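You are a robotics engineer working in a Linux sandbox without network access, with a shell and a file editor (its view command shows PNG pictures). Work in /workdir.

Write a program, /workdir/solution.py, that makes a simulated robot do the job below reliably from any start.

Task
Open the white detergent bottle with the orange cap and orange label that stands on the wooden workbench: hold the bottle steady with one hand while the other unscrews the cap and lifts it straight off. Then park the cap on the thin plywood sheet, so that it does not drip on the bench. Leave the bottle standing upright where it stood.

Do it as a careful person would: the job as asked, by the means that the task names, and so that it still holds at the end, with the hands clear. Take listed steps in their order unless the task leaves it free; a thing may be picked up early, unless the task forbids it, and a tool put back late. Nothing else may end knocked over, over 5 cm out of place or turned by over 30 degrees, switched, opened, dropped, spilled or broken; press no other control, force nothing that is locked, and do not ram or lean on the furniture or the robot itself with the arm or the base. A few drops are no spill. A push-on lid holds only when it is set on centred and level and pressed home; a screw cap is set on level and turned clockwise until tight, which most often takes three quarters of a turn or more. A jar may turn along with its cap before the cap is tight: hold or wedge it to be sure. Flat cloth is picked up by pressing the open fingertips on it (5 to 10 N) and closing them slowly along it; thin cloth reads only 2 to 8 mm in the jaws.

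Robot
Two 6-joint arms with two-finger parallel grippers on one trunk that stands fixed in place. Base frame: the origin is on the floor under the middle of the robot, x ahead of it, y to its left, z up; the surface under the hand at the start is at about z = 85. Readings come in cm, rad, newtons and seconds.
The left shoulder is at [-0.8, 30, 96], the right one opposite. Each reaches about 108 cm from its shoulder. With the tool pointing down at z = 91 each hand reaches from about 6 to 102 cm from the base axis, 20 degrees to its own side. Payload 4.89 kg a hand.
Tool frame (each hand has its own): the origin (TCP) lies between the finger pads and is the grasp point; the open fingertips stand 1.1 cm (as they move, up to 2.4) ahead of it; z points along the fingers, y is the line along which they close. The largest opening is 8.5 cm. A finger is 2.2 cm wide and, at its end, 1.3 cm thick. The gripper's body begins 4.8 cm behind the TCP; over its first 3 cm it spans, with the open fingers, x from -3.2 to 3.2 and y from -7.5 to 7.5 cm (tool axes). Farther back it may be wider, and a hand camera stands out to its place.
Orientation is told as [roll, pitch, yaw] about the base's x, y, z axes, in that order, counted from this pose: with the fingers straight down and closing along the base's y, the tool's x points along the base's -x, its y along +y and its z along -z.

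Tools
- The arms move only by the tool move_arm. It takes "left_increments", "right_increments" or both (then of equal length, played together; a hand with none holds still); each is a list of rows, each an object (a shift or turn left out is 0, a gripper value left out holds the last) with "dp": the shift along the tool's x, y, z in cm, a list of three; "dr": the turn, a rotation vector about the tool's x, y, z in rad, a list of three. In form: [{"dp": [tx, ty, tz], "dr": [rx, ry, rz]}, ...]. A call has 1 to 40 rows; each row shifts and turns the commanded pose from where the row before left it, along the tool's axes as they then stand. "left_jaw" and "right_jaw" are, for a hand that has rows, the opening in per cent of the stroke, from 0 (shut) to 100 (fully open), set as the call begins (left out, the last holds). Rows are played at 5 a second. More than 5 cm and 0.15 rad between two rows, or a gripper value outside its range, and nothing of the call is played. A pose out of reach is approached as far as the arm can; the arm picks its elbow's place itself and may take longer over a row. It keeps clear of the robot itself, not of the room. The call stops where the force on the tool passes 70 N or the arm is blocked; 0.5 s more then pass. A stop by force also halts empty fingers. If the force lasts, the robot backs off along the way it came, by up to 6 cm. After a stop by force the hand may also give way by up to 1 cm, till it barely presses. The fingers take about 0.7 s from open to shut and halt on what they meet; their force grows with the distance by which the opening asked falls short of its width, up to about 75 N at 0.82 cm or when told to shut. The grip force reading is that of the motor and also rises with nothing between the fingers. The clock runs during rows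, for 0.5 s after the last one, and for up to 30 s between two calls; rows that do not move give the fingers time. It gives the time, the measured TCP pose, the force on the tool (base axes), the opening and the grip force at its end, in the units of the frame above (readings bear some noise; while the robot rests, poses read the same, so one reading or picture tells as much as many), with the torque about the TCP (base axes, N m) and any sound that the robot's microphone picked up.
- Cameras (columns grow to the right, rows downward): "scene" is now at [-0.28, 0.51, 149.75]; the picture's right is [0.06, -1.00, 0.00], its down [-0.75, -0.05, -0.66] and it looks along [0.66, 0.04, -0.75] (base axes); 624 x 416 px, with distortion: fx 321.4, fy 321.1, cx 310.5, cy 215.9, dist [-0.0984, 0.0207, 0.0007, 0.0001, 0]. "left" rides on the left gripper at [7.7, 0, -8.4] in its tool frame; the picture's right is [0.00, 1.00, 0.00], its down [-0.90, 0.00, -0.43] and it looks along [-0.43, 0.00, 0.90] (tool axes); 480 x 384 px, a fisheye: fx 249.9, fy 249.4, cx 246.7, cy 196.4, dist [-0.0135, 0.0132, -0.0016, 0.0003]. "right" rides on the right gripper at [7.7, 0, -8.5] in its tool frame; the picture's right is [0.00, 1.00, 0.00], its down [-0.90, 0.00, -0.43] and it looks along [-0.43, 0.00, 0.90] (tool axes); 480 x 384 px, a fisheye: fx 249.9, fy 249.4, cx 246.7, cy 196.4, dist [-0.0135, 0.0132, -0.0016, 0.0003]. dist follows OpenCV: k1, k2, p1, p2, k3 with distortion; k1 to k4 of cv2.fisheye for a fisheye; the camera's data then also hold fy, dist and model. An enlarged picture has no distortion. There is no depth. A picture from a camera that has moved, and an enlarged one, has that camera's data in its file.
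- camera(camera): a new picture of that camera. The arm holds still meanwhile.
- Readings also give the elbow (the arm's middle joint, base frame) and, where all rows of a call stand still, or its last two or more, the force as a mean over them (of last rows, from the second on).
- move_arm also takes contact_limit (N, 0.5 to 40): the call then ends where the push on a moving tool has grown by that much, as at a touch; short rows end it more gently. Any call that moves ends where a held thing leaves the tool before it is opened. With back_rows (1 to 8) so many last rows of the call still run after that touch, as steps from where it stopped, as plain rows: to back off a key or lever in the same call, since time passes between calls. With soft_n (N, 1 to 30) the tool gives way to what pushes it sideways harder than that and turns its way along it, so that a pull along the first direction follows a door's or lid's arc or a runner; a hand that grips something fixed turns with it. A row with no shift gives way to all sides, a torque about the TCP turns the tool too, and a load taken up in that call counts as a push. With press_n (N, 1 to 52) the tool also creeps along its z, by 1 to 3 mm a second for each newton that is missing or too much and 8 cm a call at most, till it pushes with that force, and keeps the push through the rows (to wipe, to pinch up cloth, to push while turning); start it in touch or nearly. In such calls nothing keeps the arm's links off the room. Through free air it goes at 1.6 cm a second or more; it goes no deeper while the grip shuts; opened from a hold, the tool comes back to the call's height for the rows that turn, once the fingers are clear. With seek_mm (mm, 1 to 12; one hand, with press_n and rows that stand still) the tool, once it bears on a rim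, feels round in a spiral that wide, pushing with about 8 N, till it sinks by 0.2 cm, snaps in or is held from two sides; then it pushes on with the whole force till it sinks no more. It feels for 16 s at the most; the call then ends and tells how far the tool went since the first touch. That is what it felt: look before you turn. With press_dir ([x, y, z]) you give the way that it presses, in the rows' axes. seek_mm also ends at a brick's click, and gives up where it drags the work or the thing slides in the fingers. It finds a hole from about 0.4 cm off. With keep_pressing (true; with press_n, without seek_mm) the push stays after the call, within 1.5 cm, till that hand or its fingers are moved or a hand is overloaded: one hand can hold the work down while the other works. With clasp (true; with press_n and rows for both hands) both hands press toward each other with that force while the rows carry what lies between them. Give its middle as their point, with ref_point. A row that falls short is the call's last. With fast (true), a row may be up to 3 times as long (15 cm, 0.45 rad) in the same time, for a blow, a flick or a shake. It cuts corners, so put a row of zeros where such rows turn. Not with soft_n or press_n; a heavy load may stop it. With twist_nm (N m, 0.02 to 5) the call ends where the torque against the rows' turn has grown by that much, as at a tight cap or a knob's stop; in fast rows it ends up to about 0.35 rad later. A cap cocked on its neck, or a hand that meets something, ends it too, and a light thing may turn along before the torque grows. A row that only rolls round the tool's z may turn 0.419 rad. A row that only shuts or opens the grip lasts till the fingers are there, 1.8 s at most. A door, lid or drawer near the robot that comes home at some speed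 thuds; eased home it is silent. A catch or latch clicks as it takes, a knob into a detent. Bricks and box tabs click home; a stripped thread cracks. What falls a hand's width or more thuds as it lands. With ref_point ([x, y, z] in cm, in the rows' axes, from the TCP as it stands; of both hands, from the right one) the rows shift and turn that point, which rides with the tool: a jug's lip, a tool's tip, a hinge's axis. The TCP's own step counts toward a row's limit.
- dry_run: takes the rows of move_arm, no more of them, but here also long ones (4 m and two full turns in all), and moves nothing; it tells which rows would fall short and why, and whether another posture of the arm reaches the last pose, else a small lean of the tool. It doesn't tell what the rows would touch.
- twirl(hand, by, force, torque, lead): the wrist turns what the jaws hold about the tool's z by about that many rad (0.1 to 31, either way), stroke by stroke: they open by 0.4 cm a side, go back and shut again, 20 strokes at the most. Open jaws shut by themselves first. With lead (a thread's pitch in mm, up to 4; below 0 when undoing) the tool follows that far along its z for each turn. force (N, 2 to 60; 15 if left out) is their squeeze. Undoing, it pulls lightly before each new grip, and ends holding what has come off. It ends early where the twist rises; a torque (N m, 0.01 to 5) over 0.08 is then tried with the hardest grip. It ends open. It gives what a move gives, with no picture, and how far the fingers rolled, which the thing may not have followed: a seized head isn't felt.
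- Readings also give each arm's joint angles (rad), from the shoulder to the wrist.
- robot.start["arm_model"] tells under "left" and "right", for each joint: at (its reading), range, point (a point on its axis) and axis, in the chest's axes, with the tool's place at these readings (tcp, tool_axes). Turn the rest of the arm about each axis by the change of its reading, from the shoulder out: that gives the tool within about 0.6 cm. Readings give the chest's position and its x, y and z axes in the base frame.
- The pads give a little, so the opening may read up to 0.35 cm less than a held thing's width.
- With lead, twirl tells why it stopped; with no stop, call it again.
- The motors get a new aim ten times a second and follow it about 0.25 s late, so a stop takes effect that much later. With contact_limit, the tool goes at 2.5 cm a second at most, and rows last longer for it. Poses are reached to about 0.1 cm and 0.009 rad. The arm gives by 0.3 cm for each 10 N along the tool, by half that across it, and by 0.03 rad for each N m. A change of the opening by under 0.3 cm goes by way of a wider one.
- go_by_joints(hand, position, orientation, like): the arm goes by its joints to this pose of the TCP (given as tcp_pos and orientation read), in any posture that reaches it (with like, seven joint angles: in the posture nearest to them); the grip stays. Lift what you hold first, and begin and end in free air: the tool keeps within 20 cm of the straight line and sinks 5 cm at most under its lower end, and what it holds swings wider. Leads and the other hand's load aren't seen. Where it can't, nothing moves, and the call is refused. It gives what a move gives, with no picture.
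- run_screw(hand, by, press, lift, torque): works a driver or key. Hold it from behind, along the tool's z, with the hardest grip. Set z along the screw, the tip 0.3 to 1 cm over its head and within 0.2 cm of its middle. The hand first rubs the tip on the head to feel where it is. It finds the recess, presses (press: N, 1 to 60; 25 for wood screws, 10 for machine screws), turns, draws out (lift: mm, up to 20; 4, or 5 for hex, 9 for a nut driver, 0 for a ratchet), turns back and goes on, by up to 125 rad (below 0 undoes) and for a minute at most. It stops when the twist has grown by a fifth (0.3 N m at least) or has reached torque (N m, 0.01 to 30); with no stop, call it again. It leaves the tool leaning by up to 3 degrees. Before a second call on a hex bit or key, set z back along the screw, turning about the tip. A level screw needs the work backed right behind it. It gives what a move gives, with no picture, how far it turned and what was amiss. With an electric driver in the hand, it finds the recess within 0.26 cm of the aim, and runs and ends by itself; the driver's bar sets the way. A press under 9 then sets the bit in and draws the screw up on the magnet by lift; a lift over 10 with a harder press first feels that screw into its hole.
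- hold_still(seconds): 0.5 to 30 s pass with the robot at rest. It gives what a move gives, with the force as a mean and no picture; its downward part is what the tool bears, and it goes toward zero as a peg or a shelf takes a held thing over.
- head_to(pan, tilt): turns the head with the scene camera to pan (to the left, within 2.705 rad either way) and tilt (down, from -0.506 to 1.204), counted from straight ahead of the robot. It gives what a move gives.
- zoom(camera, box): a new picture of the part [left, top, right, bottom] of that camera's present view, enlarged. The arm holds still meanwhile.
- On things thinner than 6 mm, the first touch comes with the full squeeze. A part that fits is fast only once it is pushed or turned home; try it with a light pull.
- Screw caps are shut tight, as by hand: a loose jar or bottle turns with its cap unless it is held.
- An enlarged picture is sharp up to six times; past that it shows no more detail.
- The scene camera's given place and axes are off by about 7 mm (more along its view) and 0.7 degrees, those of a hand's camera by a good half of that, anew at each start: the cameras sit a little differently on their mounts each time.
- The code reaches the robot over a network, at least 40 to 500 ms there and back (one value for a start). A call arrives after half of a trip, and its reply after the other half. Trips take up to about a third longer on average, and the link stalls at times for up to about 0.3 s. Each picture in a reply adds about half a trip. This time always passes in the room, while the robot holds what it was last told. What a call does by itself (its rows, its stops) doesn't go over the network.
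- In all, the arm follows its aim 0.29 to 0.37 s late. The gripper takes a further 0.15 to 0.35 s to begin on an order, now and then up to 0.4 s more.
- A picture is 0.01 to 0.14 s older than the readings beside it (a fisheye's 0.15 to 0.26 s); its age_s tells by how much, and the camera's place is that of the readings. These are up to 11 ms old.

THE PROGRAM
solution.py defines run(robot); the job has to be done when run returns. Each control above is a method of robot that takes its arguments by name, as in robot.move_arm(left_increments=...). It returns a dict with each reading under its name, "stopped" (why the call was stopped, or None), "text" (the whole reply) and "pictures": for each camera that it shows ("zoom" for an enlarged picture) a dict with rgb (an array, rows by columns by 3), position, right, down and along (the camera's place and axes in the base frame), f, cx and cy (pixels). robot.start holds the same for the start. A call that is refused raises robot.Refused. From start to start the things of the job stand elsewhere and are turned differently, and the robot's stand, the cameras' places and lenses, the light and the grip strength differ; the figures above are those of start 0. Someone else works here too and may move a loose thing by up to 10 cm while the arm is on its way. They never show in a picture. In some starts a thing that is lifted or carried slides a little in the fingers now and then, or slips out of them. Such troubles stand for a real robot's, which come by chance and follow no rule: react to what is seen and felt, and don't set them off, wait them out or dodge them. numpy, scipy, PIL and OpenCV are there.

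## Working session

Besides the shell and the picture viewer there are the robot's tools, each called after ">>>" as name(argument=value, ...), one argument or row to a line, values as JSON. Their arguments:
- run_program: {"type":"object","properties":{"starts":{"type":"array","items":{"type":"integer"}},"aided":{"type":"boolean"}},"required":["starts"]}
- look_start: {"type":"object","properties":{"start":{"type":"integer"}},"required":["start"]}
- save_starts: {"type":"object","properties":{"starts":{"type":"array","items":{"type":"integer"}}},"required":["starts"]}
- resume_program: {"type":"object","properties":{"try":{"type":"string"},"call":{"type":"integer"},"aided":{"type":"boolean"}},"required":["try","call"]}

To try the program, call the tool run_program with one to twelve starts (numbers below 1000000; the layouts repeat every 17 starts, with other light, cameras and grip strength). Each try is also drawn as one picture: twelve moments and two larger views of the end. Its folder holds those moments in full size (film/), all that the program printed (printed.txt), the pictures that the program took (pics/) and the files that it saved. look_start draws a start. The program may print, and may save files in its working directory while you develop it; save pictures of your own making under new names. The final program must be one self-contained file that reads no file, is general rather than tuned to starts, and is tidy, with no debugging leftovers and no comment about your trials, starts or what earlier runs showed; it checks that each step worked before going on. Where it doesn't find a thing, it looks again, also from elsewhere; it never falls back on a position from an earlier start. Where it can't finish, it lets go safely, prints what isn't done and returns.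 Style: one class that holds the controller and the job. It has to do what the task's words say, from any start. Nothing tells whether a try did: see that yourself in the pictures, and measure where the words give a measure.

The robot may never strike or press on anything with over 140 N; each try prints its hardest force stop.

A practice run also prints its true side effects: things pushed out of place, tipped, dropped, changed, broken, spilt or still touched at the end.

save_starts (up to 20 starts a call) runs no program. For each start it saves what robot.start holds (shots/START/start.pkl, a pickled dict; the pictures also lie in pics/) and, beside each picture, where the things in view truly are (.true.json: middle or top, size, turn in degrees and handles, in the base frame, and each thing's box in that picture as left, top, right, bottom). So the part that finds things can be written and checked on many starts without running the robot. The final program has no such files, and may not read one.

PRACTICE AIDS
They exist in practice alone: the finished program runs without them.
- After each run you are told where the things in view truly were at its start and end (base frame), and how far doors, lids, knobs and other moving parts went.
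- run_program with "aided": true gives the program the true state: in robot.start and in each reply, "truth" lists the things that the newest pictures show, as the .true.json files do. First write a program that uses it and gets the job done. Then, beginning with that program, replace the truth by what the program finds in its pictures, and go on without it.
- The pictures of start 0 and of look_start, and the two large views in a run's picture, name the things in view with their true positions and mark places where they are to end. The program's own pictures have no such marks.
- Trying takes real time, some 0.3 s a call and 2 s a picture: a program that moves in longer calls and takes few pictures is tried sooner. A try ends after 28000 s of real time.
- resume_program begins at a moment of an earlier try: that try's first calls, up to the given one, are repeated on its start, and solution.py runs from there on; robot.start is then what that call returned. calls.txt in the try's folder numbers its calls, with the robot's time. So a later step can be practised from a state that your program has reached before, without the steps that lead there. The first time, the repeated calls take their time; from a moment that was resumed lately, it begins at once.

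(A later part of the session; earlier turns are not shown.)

```bash
cd /workdir; for s in 4 13 14; do echo "=== $s"; sed -n '/DROP/,$p' runs/017_start$s/log.txt | grep -v -E "^find_sheet|^SHEET" | uniq | sed 's/the commanded pose.*//' | cut -c1-190; done; for s in 0 3 6 7 8 11 16; do echo "== $s"; sed -n '/DROP/,$p' runs/017_start$s/log.txt | grep -E "DROP|truth" | uniq | cut -c1-150; done
```

```text
=== 4
DROP at [ 78.28 -23.06 112.31   1.4    1.18] 7.193355280067552
right t 149.5 [ 78.28 -23.07 112.32   1.4    1.18] F [1.5, 0.9, 0.0] Mz 0.0 gap 5.93 0.0 jaw 70
right t 152.1 [ 78.28 -23.07 112.32   1.4    1.18] F [0.3, -0.3, -0.2] Mz 0.01 gap 5.93 0.0 jaw 70
right t 153.9 [ 78.21 -23.06 117.02   1.4    1.18] F [0.3, 0.4, -0.7] Mz 0.0 gap 5.93 0.0 err 0.11 None 
right t 161.8 [ 33.07 -42.09 127.02   0.     1.57] F [0.0, 0.2, 0.3] Mz -0.01 gap 5.93 0.0 err 0.12 None 
   truth ('det', [74.9, -29.4, 97.4], 131.0, 0) ('lid', [85.3, -23.3, 86.2], 63.0, 180)
LOOSE scene [ 88.39 -24.09] -17.388492485620937
FETCH right [ 88.39 -24.09]
right t 183.9 [ 88.62 -24.89  94.86   1.84   0.96] F [0.5, 0.1, -0.3] Mz 0.02 gap 5.93 0.0 err 0.21 None 
   truth ('det', [74.9, -29.4, 97.4], 131.0, 0) ('lid', [85.3, -23.3, 86.2], 63.0, 180)
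CAP BELOW [ 85.29 -23.38]
FETCH None [ 85.29 -23.38]
right t 185.6 [ 88.6  -24.89  94.85   1.84   0.96] F [-0.3, 0.0, 1.2] Mz 0.0 gap 5.93 0.0 jaw 70
right t 187.9 [ 88.57 -24.82 101.84   1.84   0.96] F [-1.1, 0.4, 0.5] Mz 0.01 gap 5.93 0.0 err 0.08 None 
right t 188.9 [ 88.56 -24.83 101.86   1.84   0.96] F [0.1, -0.5, -1.2] Mz 0.02 gap 5.93 0.0 jaw 70
right t 191.0 [ 88.4  -24.78 105.31   1.84   0.96] F [0.3, 0.5, -0.6] Mz -0.02 gap 5.93 0.1 err 3.55 it fell short 
=== 13
DROP at [ 81.66 -15.76 104.4    1.06   1.22] 18.47737451959716
right t 156.4 [ 81.66 -15.76 104.41   1.06   1.22] F [-0.2, -0.9, 0.3] Mz -0.01 gap 5.97 0.3 jaw 70
right t 159.0 [ 81.66 -15.76 104.41   1.06   1.22] F [1.1, 0.3, 0.3] Mz 0.03 gap 5.97 0.0 jaw 70
right t 161.4 [ 81.62 -15.78 111.34   1.06   1.22] F [0.0, -0.6, 0.2] Mz 0.0 gap 5.97 0.0 err 0.08 None 
right t 170.3 [ 33.11 -41.94 127.07   0.     1.57] F [-0.5, -0.2, 0.2] Mz 0.0 gap 5.97 0.0 err 0.14 None 
   truth ('det', [74.5, -32.8, 97.4], -81.0, 0) ('lid', [79.0, -25.3, 87.0], -92.0, 90)
LOOSE scene [ 80.23 -24.92] -18.086563077408194
FETCH left [ 80.23 -24.92]
right t 179.7 [ 33.12 -41.94 127.06   0.     1.57] F [-0.4, -0.6, 0.2] Mz -0.02 gap 5.97 0.1 jaw 70
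right t 180.7 [ 33.12 -42.05 127.05   0.     1.57] F [-0.1, 0.2, 0.4] Mz -0.01 gap 5.97 0.1 err 0.11 None 
right t 181.9 [ 33.03 -42.04 127.08  -0.01   1.57] F [0.0, -0.5, 0.9] Mz -0.01 gap 5.97 0.1 err 0.09 None 
left t 196.7 [ 80.24 -24.38  94.97  -1.43   0.96] F [0.6, -0.6, 0.1] Mz -0.01 gap 8.49 0.1 err 0.21 None 
   truth ('det', [74.5, -32.8, 97.4], -81.0, 0) ('lid', [79.0, -25.3, 87.0], -92.0, 90)
CAP BELOW [ 79.31 -26.32]
FETCH None [ 79.31 -26.32]
left t 198.7 [ 80.24 -24.38  95.    -1.43   0.96] F [-0.5, 0.3, -0.1] Mz 0.0 gap 6.01 0.0 jaw 70
left t 201.1 [ 80.19 -24.17 101.09  -1.43   0.96] F [-0.4, 0.7, -0.2] Mz 0.0 gap 6.01 0.1 err 0.94 None 
left t 202.1 [ 80.19 -24.17 101.1   -1.44   0.95] F [0.2, 0.2, -0.2] Mz 0.01 gap 6.01 0.1 jaw 70
left t 203.3 [ 80.04 -24.03 101.96  -1.43   0.95] F [-0.2, -0.4, -0.5] Mz -0.02 gap 6.01 0.0 err 6.14 it fell short 
=== 14
DROP at [ 63.27 -30.32  94.6   -1.05   1.21] 19.313735705260402
right t 197.9 [ 63.28 -30.32  94.59  -1.05   1.21] F [0.5, 0.2, 0.2] Mz 0.0 gap 5.92 0.0 jaw 70
right t 200.4 [ 63.28 -30.32  94.59  -1.05   1.21] F [0.1, 0.2, -0.9] Mz -0.02 gap 5.92 0.0 jaw 70
right t 202.7 [ 63.38 -30.31 101.57  -1.05   1.22] F [-0.5, -0.7, -1.0] Mz 0.02 gap 5.92 0.1 err 0.10 None 
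right t 209.3 [ 32.85 -41.78 126.74   0.     1.57] F [0.0, -0.3, -0.5] Mz 0.0 gap 5.92 0.1 err 0.37 None 
   truth ('det', [52.5, -46.5, 97.4], 160.0, 0) ('lid', [63.3, -30.3, 86.2], 124.0, 0)
LOOSE scene [ 63.23 -29.65] -21.65286672418587
FETCH right [ 63.23 -29.65]
right t 225.9 [ 63.25 -29.69  95.04  -1.89   1.22] F [0.5, -0.2, -0.3] Mz -0.02 gap 5.92 0.0 err 0.42 None 
   truth ('det', [52.5, -46.5, 97.4], 160.0, 0) ('lid', [63.3, -30.3, 86.2], 124.0, 0)
CAP BELOW [ 63.45 -30.23]
right t 227.6 [ 63.24 -29.69  95.04  -1.89   1.22] F [-0.2, 0.0, 0.0] Mz -0.02 gap 7.64 0.1 jaw 90
right t 231.3 [ 63.81 -29.74  87.81  -1.89   1.22] F [0.2, -0.5, -0.5] Mz 0.02 gap 7.64 0.0 err 0.30 None 
right t 233.7 [ 63.8  -29.73  87.8   -1.89   1.22] F [-1.4, -0.4, 0.7] Mz 0.02 gap 3.9 70.4 jaw 0
right t 235.6 [ 63.67 -29.85  90.31  -1.89   1.22] F [0.7, 0.1, 0.2] Mz 0.01 gap 3.9 70.1 err 0.18 None 
PARK [88.56  4.99 87.93  0.52  1.22] 12.12054912546622
right t 242.4 [88.57  4.97 90.61  0.52  1.22] F [-0.2, 0.6, -0.4] Mz 0.04 gap 3.9 70.3 err 0.18 None 
right t 245.7 [88.46  5.01 87.99  0.52  1.22] F [0.0, 0.1, 1.1] Mz -0.02 gap 3.9 70.3 err 1.26 stopped in row 13 (right hand): the force on the tool changed by as much as was asked; 
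right t 247.0 [88.46  5.01 87.99  0.52  1.22] F [0.3, 0.3, -0.2] Mz 0.02 gap 5.99 0.0 jaw 70
right t 249.3 [88.53  5.1  94.95  0.52  1.22] F [0.1, -0.2, -0.3] Mz 0.0 gap 5.99 0.0 err 0.12 None 
right t 262.0 [ 32.88 -42.13 127.02  -0.     1.57] F [0.0, 0.1, 0.2] Mz -0.01 gap 5.99 0.1 err 0.18 None 
   truth ('det', [52.5, -46.5, 97.4], 160.0, 0) ('lid', [88.9, 5.3, 86.5], -99.0, 0)
LOOSE scene [89.98  6.18] 12.87663615066871
   truth ('det', [52.5, -46.5, 97.4], 160.0, 0) ('lid', [88.9, 5.3, 86.5], -99.0, 0)
== 0
DROP at [ 66.35 -15.79 108.53   1.41   1.22] 12.29288343506206
   truth ('det', [60.0, -26.7, 97.4], -65.0, 0) ('lid', [67.1, -15.8, 86.2], -121.0, 0)
   truth ('det', [60.0, -26.7, 97.4], -65.0, 0) ('lid', [84.1, 15.1, 86.5], 118.0, 0)
== 3
DROP at [ 69.99 -17.66 109.52   1.31   1.22] 13.923771130350252
   truth ('det', [64.3, -30.2, 97.4], 157.0, 0) ('lid', [63.2, -17.8, 86.2], 80.0, 180)
   truth ('det', [64.3, -30.2, 97.4], 157.0, 0) ('lid', [83.8, 13.3, 86.5], 139.0, 180)
== 6
DROP at [ 62.79 -15.61  98.33  -0.26   1.22] 19.41900116963837
   truth ('det', [50.2, -30.2, 97.4], -156.0, 0) ('lid', [63.1, -15.7, 86.2], 57.0, 0)
   truth ('det', [50.2, -30.2, 97.4], -156.0, 0) ('lid', [62.9, -14.1, 86.2], 41.0, 0)
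   truth ('det', [50.2, -30.2, 97.4], -156.0, 0) ('lid', [81.4, 4.7, 86.5], -70.0, 0)
== 7
DROP at [ 72.67 -19.37 108.42   1.23   1.22] 14.931304480272006
   truth ('det', [64.9, -32.5, 97.4], 91.0, 0) ('lid', [72.8, -19.0, 86.2], 33.0, 0)
   truth ('det', [64.9, -32.5, 97.4], 91.0, 0) ('lid', [88.7, 8.5, 86.5], 55.0, 0)
== 8
DROP at [ 65.12 -10.33 108.32   1.31   1.14] 14.252951904671185
   truth ('det', [57.0, -22.0, 97.4], 146.0, 0) ('lid', [62.7, -13.9, 86.2], -144.0, 180)
   truth ('det', [57.0, -22.0, 97.4], 146.0, 0) ('lid', [93.3, 7.0, 86.5], -69.0, 180)
   truth ('det', [57.0, -22.0, 97.4], 146.0, 0) ('lid', [90.2, 16.6, 86.5], -67.0, 180)
== 11
DROP at [73.49  0.29 94.44  1.26  1.22] 18.93644438588251
   truth ('det', [55.4, -4.9, 97.4], 166.0, 0) ('lid', [69.5, 1.2, 86.2], 79.0, 0)
   truth ('det', [55.4, -4.9, 97.4], 166.0, 0) ('lid', [91.0, 5.0, 86.5], -33.0, 0)
== 16
DROP at [ 60.58 -11.95  96.42  -0.7    1.22] 18.598702637773794
   truth ('det', [49.7, -27.1, 97.4], -173.0, 0) ('lid', [47.1, -13.8, 86.2], 107.0, 180)
   truth ('det', [49.7, -27.1, 97.4], -173.0, 0) ('lid', [82.4, 14.3, 86.5], 109.0, 180)
```

```bash
cd /workdir; sed -n '/SURVEY/,/DROP/p' runs/017_start14/log.txt | uniq | sed 's/the commanded pose.*//' | cut -c1-170 | tail -52
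```

```text
   truth ('det', [51.9, -46.1, 97.4], 161.0, 0) ('lid', [51.9, -46.1, 108.9], 161.0, 0)
CAP BELOW [ 51.99 -46.33]
left t 79.4 [ 50.17 -45.46  97.53  -0.33   0.35] F [-0.1, -1.0, -0.7] Mz -0.01 gap 6.15 72.3 jaw 0
   truth ('det', [52.0, -46.1, 97.4], 161.0, 0) ('lid', [52.0, -46.0, 109.0], 161.0, 0)
CAP BELOW [ 52.06 -46.26]
CLOSE IN True [ 52.1  -46.09]
right t 81.4 [ 52.45 -45.79 117.38  -2.29   1.23] F [0.2, 0.9, 0.1] Mz 0.03 gap 5.95 0.0 err 0.12 None 
right t 85.2 [ 52.29 -45.97 110.47  -2.29   1.23] F [-0.3, -0.2, 0.2] Mz 0.0 gap 5.95 0.0 err 0.22 None 
right t 86.1 [ 52.29 -45.76 110.25  -2.29   1.22] F [-1.1, -0.4, -0.3] Mz 0.02 gap 5.95 0.0 err 0.11 None 
right t 88.5 [ 52.31 -45.73 110.27  -2.29   1.22] F [-1.5, 0.2, 0.0] Mz 0.02 gap 3.94 70.7 jaw 0
right t 92.2 [ 52.19 -45.69 110.32  -1.8    1.22] F [-2.0, 3.7, -0.8] Mz -0.11 gap 3.94 70.9 err 0.06 None 
right t 96.3 [ 51.62 -46.01 110.41  -0.09   1.22] F [-1.9, 0.9, -1.4] Mz -0.08 gap 3.94 70.9 err 0.14 None 
right t 98.5 [ 51.72 -46.04 111.04  -0.09   1.21] F [0.2, 1.0, 0.6] Mz 0.0 gap 3.94 72.2 err 0.13 None 
right t 100.9 [ 51.68 -46.1  111.25  -0.09   1.21] F [0.0, 1.3, -3.0] Mz 0.01 gap 3.94 72.7 err 5.66 stopped in row 3 (right hand): the force on the tool changed by as mu
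right t 102.4 [ 51.72 -46.06 111.89  -0.09   1.22] F [-1.5, -0.5, -2.8] Mz 0.06 gap 3.94 72.4 err 5.02 stopped in row 4 (right hand): the force on the tool changed by as 
right t 103.7 [ 51.74 -46.14 111.87  -0.09   1.22] F [-0.3, -0.5, -0.2] Mz -0.01 gap 5.99 0.1 jaw 70
right t 109.1 [ 52.39 -45.74 110.28  -2.29   1.22] F [0.1, 0.1, -1.0] Mz 0.01 gap 5.99 0.1 err 0.10 None 
right t 110.0 [ 52.38 -45.74 110.56  -2.29   1.22] F [-0.3, 0.1, -0.4] Mz -0.01 gap 5.99 0.1 err 0.11 None 
right t 111.7 [ 52.39 -45.73 110.58  -2.29   1.22] F [0.4, 1.1, 1.0] Mz -0.01 gap 3.9 72.7 jaw 0
right t 115.5 [ 52.1  -45.7  110.57  -1.79   1.23] F [-0.9, 3.2, 3.5] Mz -0.04 gap 3.9 73.0 err 0.10 None 
right t 119.8 [ 51.55 -46.03 110.63  -0.09   1.23] F [-1.8, 3.3, 4.6] Mz -0.04 gap 3.9 72.8 err 0.17 None 
right t 121.3 [ 51.55 -46.02 111.08  -0.09   1.23] F [-2.4, 3.7, -3.1] Mz 0.02 gap 3.9 72.8 err 0.25 None 
right t 123.9 [ 51.62 -45.99 111.53  -0.09   1.23] F [-0.2, 2.7, -0.6] Mz -0.03 gap 3.9 73.0 err 5.60 stopped in row 4 (right hand): the force on the tool changed by as m
right t 125.4 [ 51.53 -45.99 112.08  -0.09   1.23] F [0.0, 2.5, -1.0] Mz -0.04 gap 3.9 72.5 err 5.05 stopped in row 5 (right hand): the force on the tool changed by as mu
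right t 126.8 [ 51.53 -46.2  112.18  -0.09   1.22] F [-1.0, 0.1, 0.9] Mz 0.05 gap 5.96 0.1 jaw 70
right t 132.1 [ 52.59 -45.59 110.52  -2.29   1.22] F [0.0, -0.4, -0.2] Mz -0.03 gap 5.96 0.1 err 0.33 None 
right t 133.0 [ 52.35 -45.84 110.67  -2.3    1.22] F [-0.2, -0.5, -0.5] Mz 0.02 gap 5.96 0.1 err 0.04 None 
right t 134.8 [ 52.33 -45.82 110.67  -2.3    1.22] F [-0.6, 0.7, 1.1] Mz 0.02 gap 3.87 72.1 jaw 0
right t 136.1 [ 52.4  -45.76 110.6   -2.25   1.23] F [-0.7, 0.7, -1.1] Mz 0.26 gap 3.87 72.9 err 0.24 stopped in row 3 (right hand): the torque grew by the amount asked; 
right t 137.7 [ 52.28 -45.71 111.07  -2.25   1.23] F [-0.4, -0.2, -10.1] Mz 0.24 gap 3.87 72.9 err 0.26 None 
right t 139.7 [ 52.43 -45.72 110.8   -2.25   1.23] F [-0.7, 1.6, -3.1] Mz 0.08 gap 3.87 73.0 err 0.21 None 
right t 141.0 [ 52.54 -45.74 110.89  -2.25   1.23] F [-0.2, 0.0, 0.5] Mz 0.0 gap 5.98 0.0 jaw 70
right t 141.9 [ 52.26 -45.86 110.59  -2.29   1.22] F [-1.2, 0.4, -0.2] Mz -0.03 gap 5.91 0.2 err 0.11 None 
right t 142.9 [ 52.36 -45.78 110.7   -2.29   1.22] F [0.7, -0.1, -0.6] Mz -0.01 gap 5.91 0.1 err 0.07 None 
right t 145.0 [ 52.35 -45.75 110.71  -2.29   1.22] F [-0.2, 1.0, 0.3] Mz -0.02 gap 3.89 70.3 jaw 0
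right t 146.4 [ 52.38 -45.74 110.66  -2.24   1.23] F [-0.6, -0.8, -1.1] Mz 0.22 gap 3.89 70.0 err 0.20 stopped in row 4 (right hand): the torque grew by the amount asked;
right t 147.9 [ 52.34 -45.78 111.11  -2.24   1.23] F [-0.1, 1.8, -10.1] Mz 0.2 gap 3.89 70.0 err 0.26 None 
right t 150.0 [ 52.34 -45.68 110.86  -2.24   1.23] F [0.6, -1.4, -7.1] Mz 0.04 gap 3.89 69.8 err 0.21 None 
right t 151.9 [ 52.36 -45.71 110.82  -2.24   1.23] F [-0.6, -0.9, 0.2] Mz 0.01 gap 5.95 0.0 jaw 70
right t 152.9 [ 52.37 -45.82 110.74  -2.3    1.22] F [1.0, 0.4, -0.3] Mz 0.03 gap 5.95 0.0 err 0.10 None 
right t 153.8 [ 52.37 -45.84 110.73  -2.29   1.22] F [0.6, 0.0, -0.2] Mz -0.02 gap 5.95 0.1 err 0.09 None 
right t 156.2 [ 52.37 -45.79 110.72  -2.29   1.22] F [-0.3, -1.0, 1.2] Mz -0.02 gap 3.93 73.1 jaw 0
right t 160.7 [ 52.25 -45.73 110.7   -1.79   1.23] F [0.1, -0.1, 4.4] Mz 0.01 gap 3.93 72.6 err 0.07 None 
right t 164.9 [ 51.62 -45.97 110.77  -0.09   1.22] F [3.8, 1.5, 2.6] Mz -0.02 gap 3.93 72.6 err 0.14 None 
right t 166.4 [ 51.67 -46.02 111.26  -0.09   1.22] F [1.0, 1.7, -0.5] Mz -0.01 gap 3.93 72.0 err 0.22 None 
right t 170.9 [ 51.68 -46.08 117.41  -0.09   1.22] F [-0.7, -0.3, 0.0] Mz -0.02 gap 3.93 72.4 err 0.19 None 
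right t 174.2 [ 52.05 -45.76 117.29  -1.74   1.22] F [0.5, 0.1, 0.0] Mz -0.01 gap 3.93 72.9 err 0.06 None 
left t 176.2 [ 50.41 -45.56  99.32  -0.29   0.34] F [-0.1, 0.2, 0.6] Mz -0.01 gap 8.46 0.0 jaw 100
left t 189.6 [ 32.62  42.09 127.07  -0.     1.57] F [0.8, 0.1, 0.1] Mz 0.01 gap 8.46 0.0 err 0.40 None 
PARK [88.8   5.06 87.93  0.52  1.22] 12.120758832450356
right t 196.5 [ 63.27 -30.32  94.6   -1.05   1.21] F [0.4, -0.3, -0.4] Mz 0.03 gap 3.87 73.0 err 0.19 None 
DROP at [ 63.27 -30.32  94.6   -1.05   1.21] 19.313735705260402
```

```bash
cd /workdir && wc -l dev/sol.py && sed -n 1,430p dev/sol.py
```

```text
854 dev/sol.py
"""Unscrew the detergent bottle's cap with two hands and park it on the plywood sheet.

Lengths are in cm and angles in rad, in the base frame. A hand's pose is
[x, y, z, heading, pitch]: the fingers point along the heading, tilted down by
the pitch, and close along the level line across it.
"""
from itertools import product

import cv2
import numpy as np
from scipy.ndimage import binary_fill_holes, maximum_filter1d, median_filter
from scipy.spatial.distance import cdist
from scipy.spatial.transform import Rotation

UP = np.array([0.0, 0.0, 1.0])
DOWN = np.pi / 2

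# The things of the job.
BENCH_Z = 85.0
BODY_HALF_LENGTH, BODY_HALF_WIDTH = 5.0, 3.1
CAP_TOP, CAP_HEIGHT, CAP_RADIUS, THREAD_LEAD = BENCH_Z + 25.1, 2.4, 1.9, 0.07
SHEET_SIDE, SHEET_Z = 34.3, BENCH_Z + 0.3

# The robot.
HOLDER, CAPPER = "left", "right"
SIDE = {"left": 1, "right": -1}
UPPER_ARM, FOREARM, WRIST_IN, WRIST_OUT, TOOL = 42.5, 39.2, 13.4, 10.0, 24.2
HAND_CAMERA = np.array([7.7, 0.0, -8.4])
MAST = np.linspace([-6, 0, 80, 1.5], [-6, 0, 150, 1.5], 24)

# The grips.
HOLD_Z, HOLD_PITCH, HOLD_SHORT = BENCH_Z + 12.5, np.radians(20), 1.8
CAP_PITCH, REACHING_PITCH = np.radians(70), np.radians(55)
CAP_OPENING, HOVER, STROKE = 70, 7.0, 2.8


# ---------------------------------------------------------------- geometry

def wrap(angle):
    return (angle + np.pi) % (2 * np.pi) - np.pi


def level(heading):
    return np.stack([np.cos(heading), np.sin(heading), np.zeros_like(heading)], -1)


def distance(a, b):
    return np.linalg.norm(a - b, axis=-1)


def tool_axes(pose):
    z = level(pose[3]) * np.cos(pose[4]) - UP * np.sin(pose[4])
    y = level(pose[3] + np.pi / 2)
    return np.column_stack([np.cross(y, z), y, z])


def between(poses, step, turn):
    """The path through `poses` in short steps, without its first pose."""
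    path = []
    for a, b in zip(poses, poses[1:]):
        count = int(max(distance(a[:3], b[:3]) / step, distance(a[3:], b[3:]) / turn)) + 1
        path += list(np.linspace(a, b, count + 1)[1:])
    return path


def raised(pose, height):
    return pose + [0, 0, height, 0, 0]


def rest_pose(hand):
    return np.array([33.0, 42.0 * SIDE[hand], BENCH_Z + 42, 0.0, DOWN])


def lookout_pose(hand):
    return np.array([45.0, 28.0 * SIDE[hand], BENCH_Z + 42, -0.4 * SIDE[hand], 1.1])


def hold_pose(xy, heading, standoff=0.0, z=HOLD_Z):
    """The hand round the body of the bottle at xy, or `standoff` short of that."""
    return np.array([*(xy - (HOLD_SHORT + standoff) * level(heading)[:2]), z, heading, HOLD_PITCH])


def cap_pose(xy, top, heading, pitch=CAP_PITCH):
    """The hand round a level cap whose top is at height `top`."""
    pose = np.array([*xy, top - 0.8, heading, pitch])
    pose[:3] -= 1.1 * tool_axes(pose)[:, 2]
    return pose


def view_pose(xy, heading):
    """The hand with its camera straight above the bottle at xy."""
    return np.array([*(xy + HAND_CAMERA[0] * level(heading)[:2]), CAP_TOP + HOVER, heading, DOWN])


def spheres(links):
    """Rows [x, y, z, radius] that fill links given as (end, end, radius)."""
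    return np.vstack([np.linspace([*a, radius], [*b, radius], int(distance(a, b) / 3) + 2) for a, b, radius in links])


def bottle_spheres(xy, yaw):
    foot, along = np.array([*xy, BENCH_Z]), (BODY_HALF_LENGTH - BODY_HALF_WIDTH) * level(yaw)
    return spheres([(foot + along, foot + along + 16 * UP, 4), (foot - along, foot - along + 16 * UP, 4),
                    (foot + 16 * UP, foot + 22 * UP, 3.6)])


def arm_spheres(hand, base, pose):
    """The space that an arm takes up with its hand at `pose`; None where it does not reach with ease."""
    side, axes = SIDE[hand], tool_axes(pose)
    fingers = axes[:, 2]
    wrist = pose[:3] - TOOL * fingers
    x, y, _ = wrist - base
    if np.hypot(x, y) < WRIST_IN + 5:
        return None
    swing = np.arctan2(y, x) + side * np.arcsin(WRIST_IN / np.hypot(x, y))
    outward, inward = level(swing), -side * level(swing + np.pi / 2)
    link = side * np.cross(inward, fingers)
    if np.linalg.norm(link) < 0.24:
        return None
    link /= np.linalg.norm(link)
    knuckle = wrist - WRIST_OUT * link
    forearm_end = knuckle - WRIST_IN * inward
    out, up = (forearm_end - base) @ outward, (forearm_end - base)[2]
    stretch = (out ** 2 + up ** 2 - UPPER_ARM ** 2 - FOREARM ** 2) / (2 * UPPER_ARM * FOREARM)
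    roll = np.arctan2(np.cross(axes[:, 0], link) @ fingers, -link @ axes[:, 0])
    if not -0.92 < stretch < 0.94 or abs(roll) > 2.95:
        return None
    lean = np.arctan2(out, up) - np.arctan2(FOREARM * np.sqrt(1 - stretch ** 2), UPPER_ARM + FOREARM * stretch)
    elbow = base + UPPER_ARM * (outward * np.sin(lean) + UP * np.cos(lean))
    gripper = [((0, 0, -26), (0, 0, -16), 5.3), ((0, 0, -16), (0, 0, -8), 4.2), ((0, -5.5, -5), (0, 5.5, -5), 2.2),
               ((0, 5, -3), (0, 5, 0), 1.1), ((0, -5, -3), (0, -5, 0), 1.1), ((0, 0, 0), (0, 0, 1), 2.4),
               ((-4.5, 0, -8.5), HAND_CAMERA, 2.5)]
    return spheres([(base - 16 * UP, base, 7.5), (base, base + 15 * inward, 7.2),
                    (base + 13.8 * inward, elbow + 13.8 * inward, 6.7), (elbow + 15 * inward, elbow, 7),
                    (elbow, forearm_end, 5.5), (forearm_end - 2 * inward, knuckle, 5.3), (knuckle - 2 * link, wrist, 5.3)]
                   + [(pose[:3] + axes @ a, pose[:3] + axes @ b, radius) for a, b, radius in gripper])


# ---------------------------------------------------------------- vision

def project(picture, points):
    """The pixels at which points of the base frame appear."""
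    rays = points - picture["position"]
    depth = np.maximum(rays @ picture["along"], 1e-3)
    x, y = rays @ picture["right"] / depth, rays @ picture["down"] / depth
    r = np.hypot(x, y) + 1e-9
    k = picture.get("dist")
    if k is None:
        scale = 1.0
    elif picture.get("model") == "fisheye":
        angle = np.arctan(r)
        scale = angle * np.polyval([*k[::-1], 1], angle ** 2) / r
    else:
        scale = np.polyval([k[4], k[1], k[0], 1], np.minimum(r ** 2, 3))
    return np.stack([picture["cx"] + picture["f"] * scale * x,
                     picture["cy"] + picture.get("fy", picture["f"]) * scale * y], -1)


def tones(picture):
    """A function that gives redness, yellowness and brightness (as logarithms) at a grid of points; NaN out of view."""
    red, green, blue = cv2.split(np.log(cv2.GaussianBlur(picture["rgb"].astype(np.float32), (0, 0), 0.6) + 8))
    image = np.dstack([red - green, red - blue, green])

    def at(points):
        pixels = np.clip(project(picture, points), -9, 9999).astype(np.float32)
        return cv2.remap(image, pixels, None, cv2.INTER_LINEAR, borderValue=(np.nan,) * 4)
    return at


def grid(centre, half, step, z):
    offsets = np.arange(-half, half + step / 2, step)
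    x, y = np.meshgrid(centre[0] + offsets, centre[1] + offsets, indexing="ij")
    return np.dstack([x, y, np.full_like(x, z)])


def brush(size, step):
    return cv2.getStructuringElement(cv2.MORPH_ELLIPSE, (int(size / step) | 1,) * 2)


def plan_view(picture, centre, half, step, z):
    """A level plane seen from above: its points, their tones less those usual round them, and where it is out of view."""
    plane = grid(centre, half, step, z)
    view = tones(picture)(plane)
    unseen = np.isnan(view[..., 0])
    view[unseen] = 0 if unseen.all() else np.median(view[~unseen], 0)
    skip = int(2 / step)
    usual = cv2.resize(median_filter(view[::skip, ::skip], (11, 11, 1)), unseen.shape)
    return plane, view - usual, unseen


def find_capped_bottle(picture):
    """Where an orange cap stands on a white shoulder at the bottle's height, or None."""
    at = tones(picture)
    feet = grid((65, 0), 70, 0.4, BENCH_Z)
    feet = feet[np.abs(feet[:, 0, 0] - 65) < 35]
    across = np.cross(feet - picture["position"], UP)
    across /= np.linalg.norm(across, axis=-1, keepdims=True) + 1e-9

    def probe(*spots):
        return np.array([at(feet + aside * across + height * UP) for aside, height in spots])
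    cap = probe((0, 23), (0, 25), (-1.1, 24), (1.1, 24)).mean(0)
    around = probe((-3.1, 24), (3.1, 24), (-2.4, 28), (2.4, 28), (0, 29.5)).max(0)
    shoulder = probe((0, 19), (-1.3, 16.5), (1.3, 16.5), (0, 14.5)).max(0)
    wood = np.fmax(*probe((-8, 7), (8, 7)))
    orange, white = (cap - around)[..., 0], (wood - shoulder)[..., 1]
    score = cv2.GaussianBlur(np.nan_to_num(np.minimum(orange, white) + 0.2 * orange, nan=-1), (0, 0), 1.5)
    return feet.reshape(-1, 3)[score.argmax(), :2] if score.max() > 0.18 else None


def bottle_stands(picture, xy):
    """Whether a white shoulder and neck rise above the bench near xy."""
    at = tones(picture)
    wood = np.median(at(grid(xy, 15, 1, BENCH_Z))[..., 1])
    column = np.array([at(grid(xy, 4, 0.5, BENCH_Z + height))[..., 1] for height in (15, 17, 19, 21)])
    return bool((column.max(0) < wood - 0.15).any())


def find_cap_rim(picture, near):
    """Middle and apparent radius of the cap on the bottle, seen from above; the radius is NaN unless it is round."""
    at = tones(picture)
    plane, view, _ = plan_view(picture, near, 18, 0.2, CAP_TOP - 0.2)
    r = np.linalg.norm(grid((0, 0), 3, 0.2, 0), axis=-1)
    brim, beside = (r > 1.2) & (r < 2), (r > 2.2) & (r <= 3)
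    match = cv2.filter2D(view[..., 0].copy(), -1, brim / brim.sum() - beside / beside.sum())
    match[distance(plane[..., :2], near) > 15] = 0
    if match.max() < 0.13:
        return None
    middle = plane.reshape(-1, 3)[match.argmax()]
    spokes = level(np.linspace(0, 2 * np.pi, 60, endpoint=False))
    radii = np.arange(1.3, 2.8, 0.02)
    terms = np.column_stack([spokes[:, :2], np.ones(len(spokes))])
    for _ in range(3):
        redness = np.nan_to_num(at(middle + spokes[:, None] * radii[:, None])[..., 0])
        edge = radii[4 + (redness[:, :-8] - redness[:, 8:]).argmax(1)]
        weight = np.ones(len(edge))
        for _ in range(6):
            fit = np.linalg.lstsq(terms * weight[:, None], edge * weight, rcond=None)[0]
            miss = np.abs(terms @ fit - edge)
            weight = 1 / np.hypot(1, miss / 0.05)
        middle = middle + [*fit[:2], 0]
    return middle[:2], fit[2] if np.mean(miss < 0.1) > 0.7 else np.nan


def find_body_yaw(pictures, middles):
    """The direction of the oval body's long axis, from pictures taken above the cap, or None."""
    angles = np.radians(np.r_[-50:51:4, 130:231:4])
    outline = (np.abs(np.cos(angles) / BODY_HALF_LENGTH) ** 2.5 + np.abs(np.sin(angles) / BODY_HALF_WIDTH) ** 2.5) ** -0.4
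    yaws = np.radians(np.arange(180.0))
    spokes = level(yaws[:, None] + angles)
    score = np.zeros(len(yaws))
    for picture, middle in zip(pictures, middles):
        at, fits = tones(picture), []
        for centre in grid(middle, 0.45, 0.15, BENCH_Z + 16).reshape(-1, 3):
            for size in (0.97, 1.0, 1.03):
                inside, outside = (at(centre + spokes * (size * outline + d)[:, None]) for d in (-0.15, 0.15))
                jump = np.nan_to_num(outside - inside)
                fits.append((jump[..., 1].clip(-0.15, 0.15) + 0.3 * np.abs(jump[..., 2]).clip(0, 0.2)).mean(1))
        score += np.max(fits, 0) / len(pictures)
    return yaws[score.argmax()] if score.max() > 0.1 else None


def find_caps(picture, near, half, step, floor):
    """Orange patches shaped like the cap lying at height `floor`, best first: (xy, share of its border that is bare)."""
    eye, z = picture["position"], floor + CAP_HEIGHT / 2
    plane, view, _ = plan_view(picture, near, half, step, z)
    orange = binary_fill_holes(view[..., 0] > 0.22).astype(np.uint8)
    count, labels = cv2.connectedComponents(cv2.morphologyEx(orange, cv2.MORPH_OPEN, brush(1.6, step)))
    found = []
    for label in range(1, count):
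        patch = labels == label
        xy = plane[patch].mean(0)[:2]
        shear = (xy - eye[:2]) / (eye[2] - z) * CAP_HEIGHT / 2
        shape = np.min([distance(plane[..., :2], xy + t * shear) for t in np.linspace(-1, 1, 7)], 0) < CAP_RADIUS
        overlap = (patch & shape).sum() / (patch | shape).sum()
        inner, outer = (cv2.dilate(patch.astype(np.uint8), brush(size, step)) for size in (2, 4))
        if overlap > 0.45 and patch.sum() < 1.4 * shape.sum():
            found.append((overlap, xy, np.mean(np.abs(view[outer > inner, 1]) < 0.2)))
    return [cap[1:] for cap in sorted(found, key=lambda cap: -cap[0])]


def bench_view(picture, centre, half, step):
    """A plan view of the bench, and where something other than wood shows in it."""
    plane, view, unseen = plan_view(picture, centre, half, step, SHEET_Z)
    odd = (np.abs(view) > (0.1, 0.2, 0.3)).any(-1) | unseen
    return plane, view, cv2.morphologyEx(odd.astype(np.uint8), cv2.MORPH_OPEN, brush(0.8, step))


def find_sheet(picture, centre, half, step):
    """The square of smooth wood with four straight edges: its middle, its turn and its lead over any other place."""
    def blur(image, size):
        return cv2.GaussianBlur(image, (0, 0), size / step)

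    def mean(image, rows, columns):
        return cv2.blur(image, (int(columns / step) | 1, int(rows / step) | 1))
    plane, view, clutter = bench_view(picture, centre, half + 30, step)
    bare = 1.0 - cv2.dilate(clutter, brush(3, step))
    grain = np.abs(blur(view, 0.3) - blur(view, 1.2)).sum(-1).clip(0, 0.06) * bare
    layers = np.dstack([blur(view, 0.25), grain, bare, plane[..., :2]]).astype(np.float32)
    reach, inner = round(SHEET_SIDE / 2 / step), SHEET_SIDE - 4
    guesses = []
    for turn in range(0, 90, 2):
        rotation = cv2.getRotationMatrix2D(((len(view) - 1) / 2,) * 2, -turn, 1)
        turned = cv2.warpAffine(layers, rotation, clutter.shape, borderMode=cv2.BORDER_REPLICATE)
        colour, grain, bare, xy = turned[..., :3], turned[..., 3], turned[..., 4], turned[..., 5:]
        edges = []
        for axis, span in enumerate(((0, inner), (inner, 0))):
            slope = (np.gradient(colour, axis=axis) / step).clip(-0.04, 0.04) * bare[..., None]
            line = cv2.dilate(np.abs(mean(slope, *span)).sum(-1), brush(2, step))
            edges += [np.roll(line, side * reach, axis) for side in (-1, 1)]
        share = mean(bare, inner, inner)
        roughness = (mean(grain, inner, inner) + 0.001) / (share + 0.01)
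        score = np.log(np.array(edges) + 0.002).mean(0) - 1.5 * np.log(roughness)
        score[(np.abs(xy - centre).max(-1) > half) | (share < 0.55)] = 0
        for _ in range(2):
            middle = xy.reshape(-1, 2)[score.argmax()]
            guesses.append((score.max(), middle, np.radians(turn)))
            score[distance(xy, middle) < 8] = 0
    best, middle, turn = max(guesses, key=lambda guess: guess[0])
    rival = max((score for score, other, _ in guesses if distance(other, middle) > 8), default=best)
    return middle, turn, best - rival


def inset(sheet, xy):
    """How far xy lies inside the sheet's edges."""
    middle, turn = sheet
    return SHEET_SIDE / 2 - np.abs((xy - middle) @ level(turn + np.array([0, np.pi / 2]))[:, :2].T).max(-1)


def free_spots(picture, sheet):
    """Places on and about the sheet that are clear of whatever lies there."""
    plane, _, clutter = bench_view(picture, sheet[0], 30, 0.25)
    clear = 0.25 * cv2.distanceTransform(1 - clutter, cv2.DIST_L2, 5) > 5
    return plane[::4, ::4, :2][clear[::4, ::4]]


# ---------------------------------------------------------------- the job

class Job:
    def __init__(self, robot):
        self.robot = robot
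        self.now = dict(robot.start)
        chest = np.array(robot.start["chest position"], float)
        self.base = {hand: chest + robot.start["arm_model"][hand]["point"][0] for hand in SIDE}
        self.camera_shift = np.zeros(3)     # correction to the cap hand's camera place, in tool axes
        self.xy = self.yaw = None           # the bottle
        self.turned = 0.0                   # how far the bottle has been turned to get a grip on it
        self.sheet = self.spots = None
        self.trail = []                     # the holding hand's way in, kept for backing out
        self.wait = None                    # where the cap hand keeps out of that way
        self.carrier = CAPPER               # the hand that handles the cap
        self.false_leads = []               # orange patches that turned out not to be the cap
        self.cap_off = self.cap_parked = False

    # -- readings and moves

    def call(self, name, **arguments):
        reply = getattr(self.robot, name)(**arguments)
        self.now.update(reply)
        return reply

    def gap(self, hand):
        return self.now[hand + "_finger_gap"]

    def measured(self, hand):
        axes = Rotation.from_euler("xyz", self.now[hand + "_orientation"]).as_matrix() * [-1, 1, -1]
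        return np.array(self.now[hand + "_tcp_pos"], float), axes

    def pose(self, hand):
        place, axes = self.measured(hand)
        joints = self.now[hand + "_joint angles"]
        wound = SIDE[hand] * (joints[6] - joints[0])
        heading = wound + wrap(np.arctan2(-axes[0, 1], axes[1, 1]) - wound)
        return np.array([*place, heading, np.arctan2(-axes[2, 2], axes[:, 2] @ level(heading))])

    def rows(self, hand, poses):
        place, axes = self.measured(hand)
        rows = []
        for pose in poses:
            aim = tool_axes(pose)
            rows.append({"dp": (axes.T @ (pose[:3] - place)).tolist(),
                         "dr": Rotation.from_matrix(axes.T @ aim).as_rotvec().tolist()})
            place, axes = pose[:3], aim
        return rows

    def move(self, hand, *poses, step=3.0, turn=0.13, **options):
        """Move a hand through poses. Returns None on arrival, else why it did not arrive."""
        rows = self.rows(hand, between([self.pose(hand), *poses], step, turn))
        for first in range(0, len(rows), 40):
            stopped = self.call("move_arm", **{hand + "_increments": rows[first:first + 40]}, **options)["stopped"]
            if stopped:
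                return stopped
        miss = self.pose(hand) - poses[-1]
        return "it fell short" if np.linalg.norm(miss[:3]) > 1.5 or np.linalg.norm(miss[3:]) > 0.2 else None

    def go(self, hand, *poses, **options):
        """A move that has to arrive. It carries on if it is cut short by the cap slipping out."""
        had_cap = self.holds_cap()
        reason = self.move(hand, *poses, **options)
        if reason and had_cap and not self.holds_cap():
            reason = self.move(hand, *poses[distance(np.array(poses), self.pose(hand)).argmin():], **options)
        if reason:
            raise RuntimeError(f"the {hand} hand was held up ({reason})")

    def set_jaw(self, hand, opening):
        self.call("move_arm", **{hand + "_increments": [{}], hand + "_jaw": opening})

    def open_jaw(self, hand, opening):
        for _ in range(3):
            self.set_jaw(hand, opening)
            if self.gap(hand) > 0.085 * opening - 0.5:
                return
        raise RuntimeError(f"the {hand} hand does not open")

    def holds_cap(self):
        return 1.8 < self.gap(self.carrier) < 5

    def holds_bottle(self):
        return abs(self.gap(HOLDER) - 2 * BODY_HALF_WIDTH) < 0.6

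    # -- planning

    def azimuth(self, hand, xy):
        return np.arctan2(xy[1] - self.base[hand][1], xy[0] - self.base[hand][0])

    def fits(self, hand, poses, obstacles=MAST, margin=2.0):
        for pose in poses:
            arm = arm_spheres(hand, self.base[hand], pose)
            if arm is None or (cdist(arm[:, :3], obstacles[:, :3]) - arm[:, 3:] - obstacles[:, 3]).min() < margin:
                return False
        return True
```

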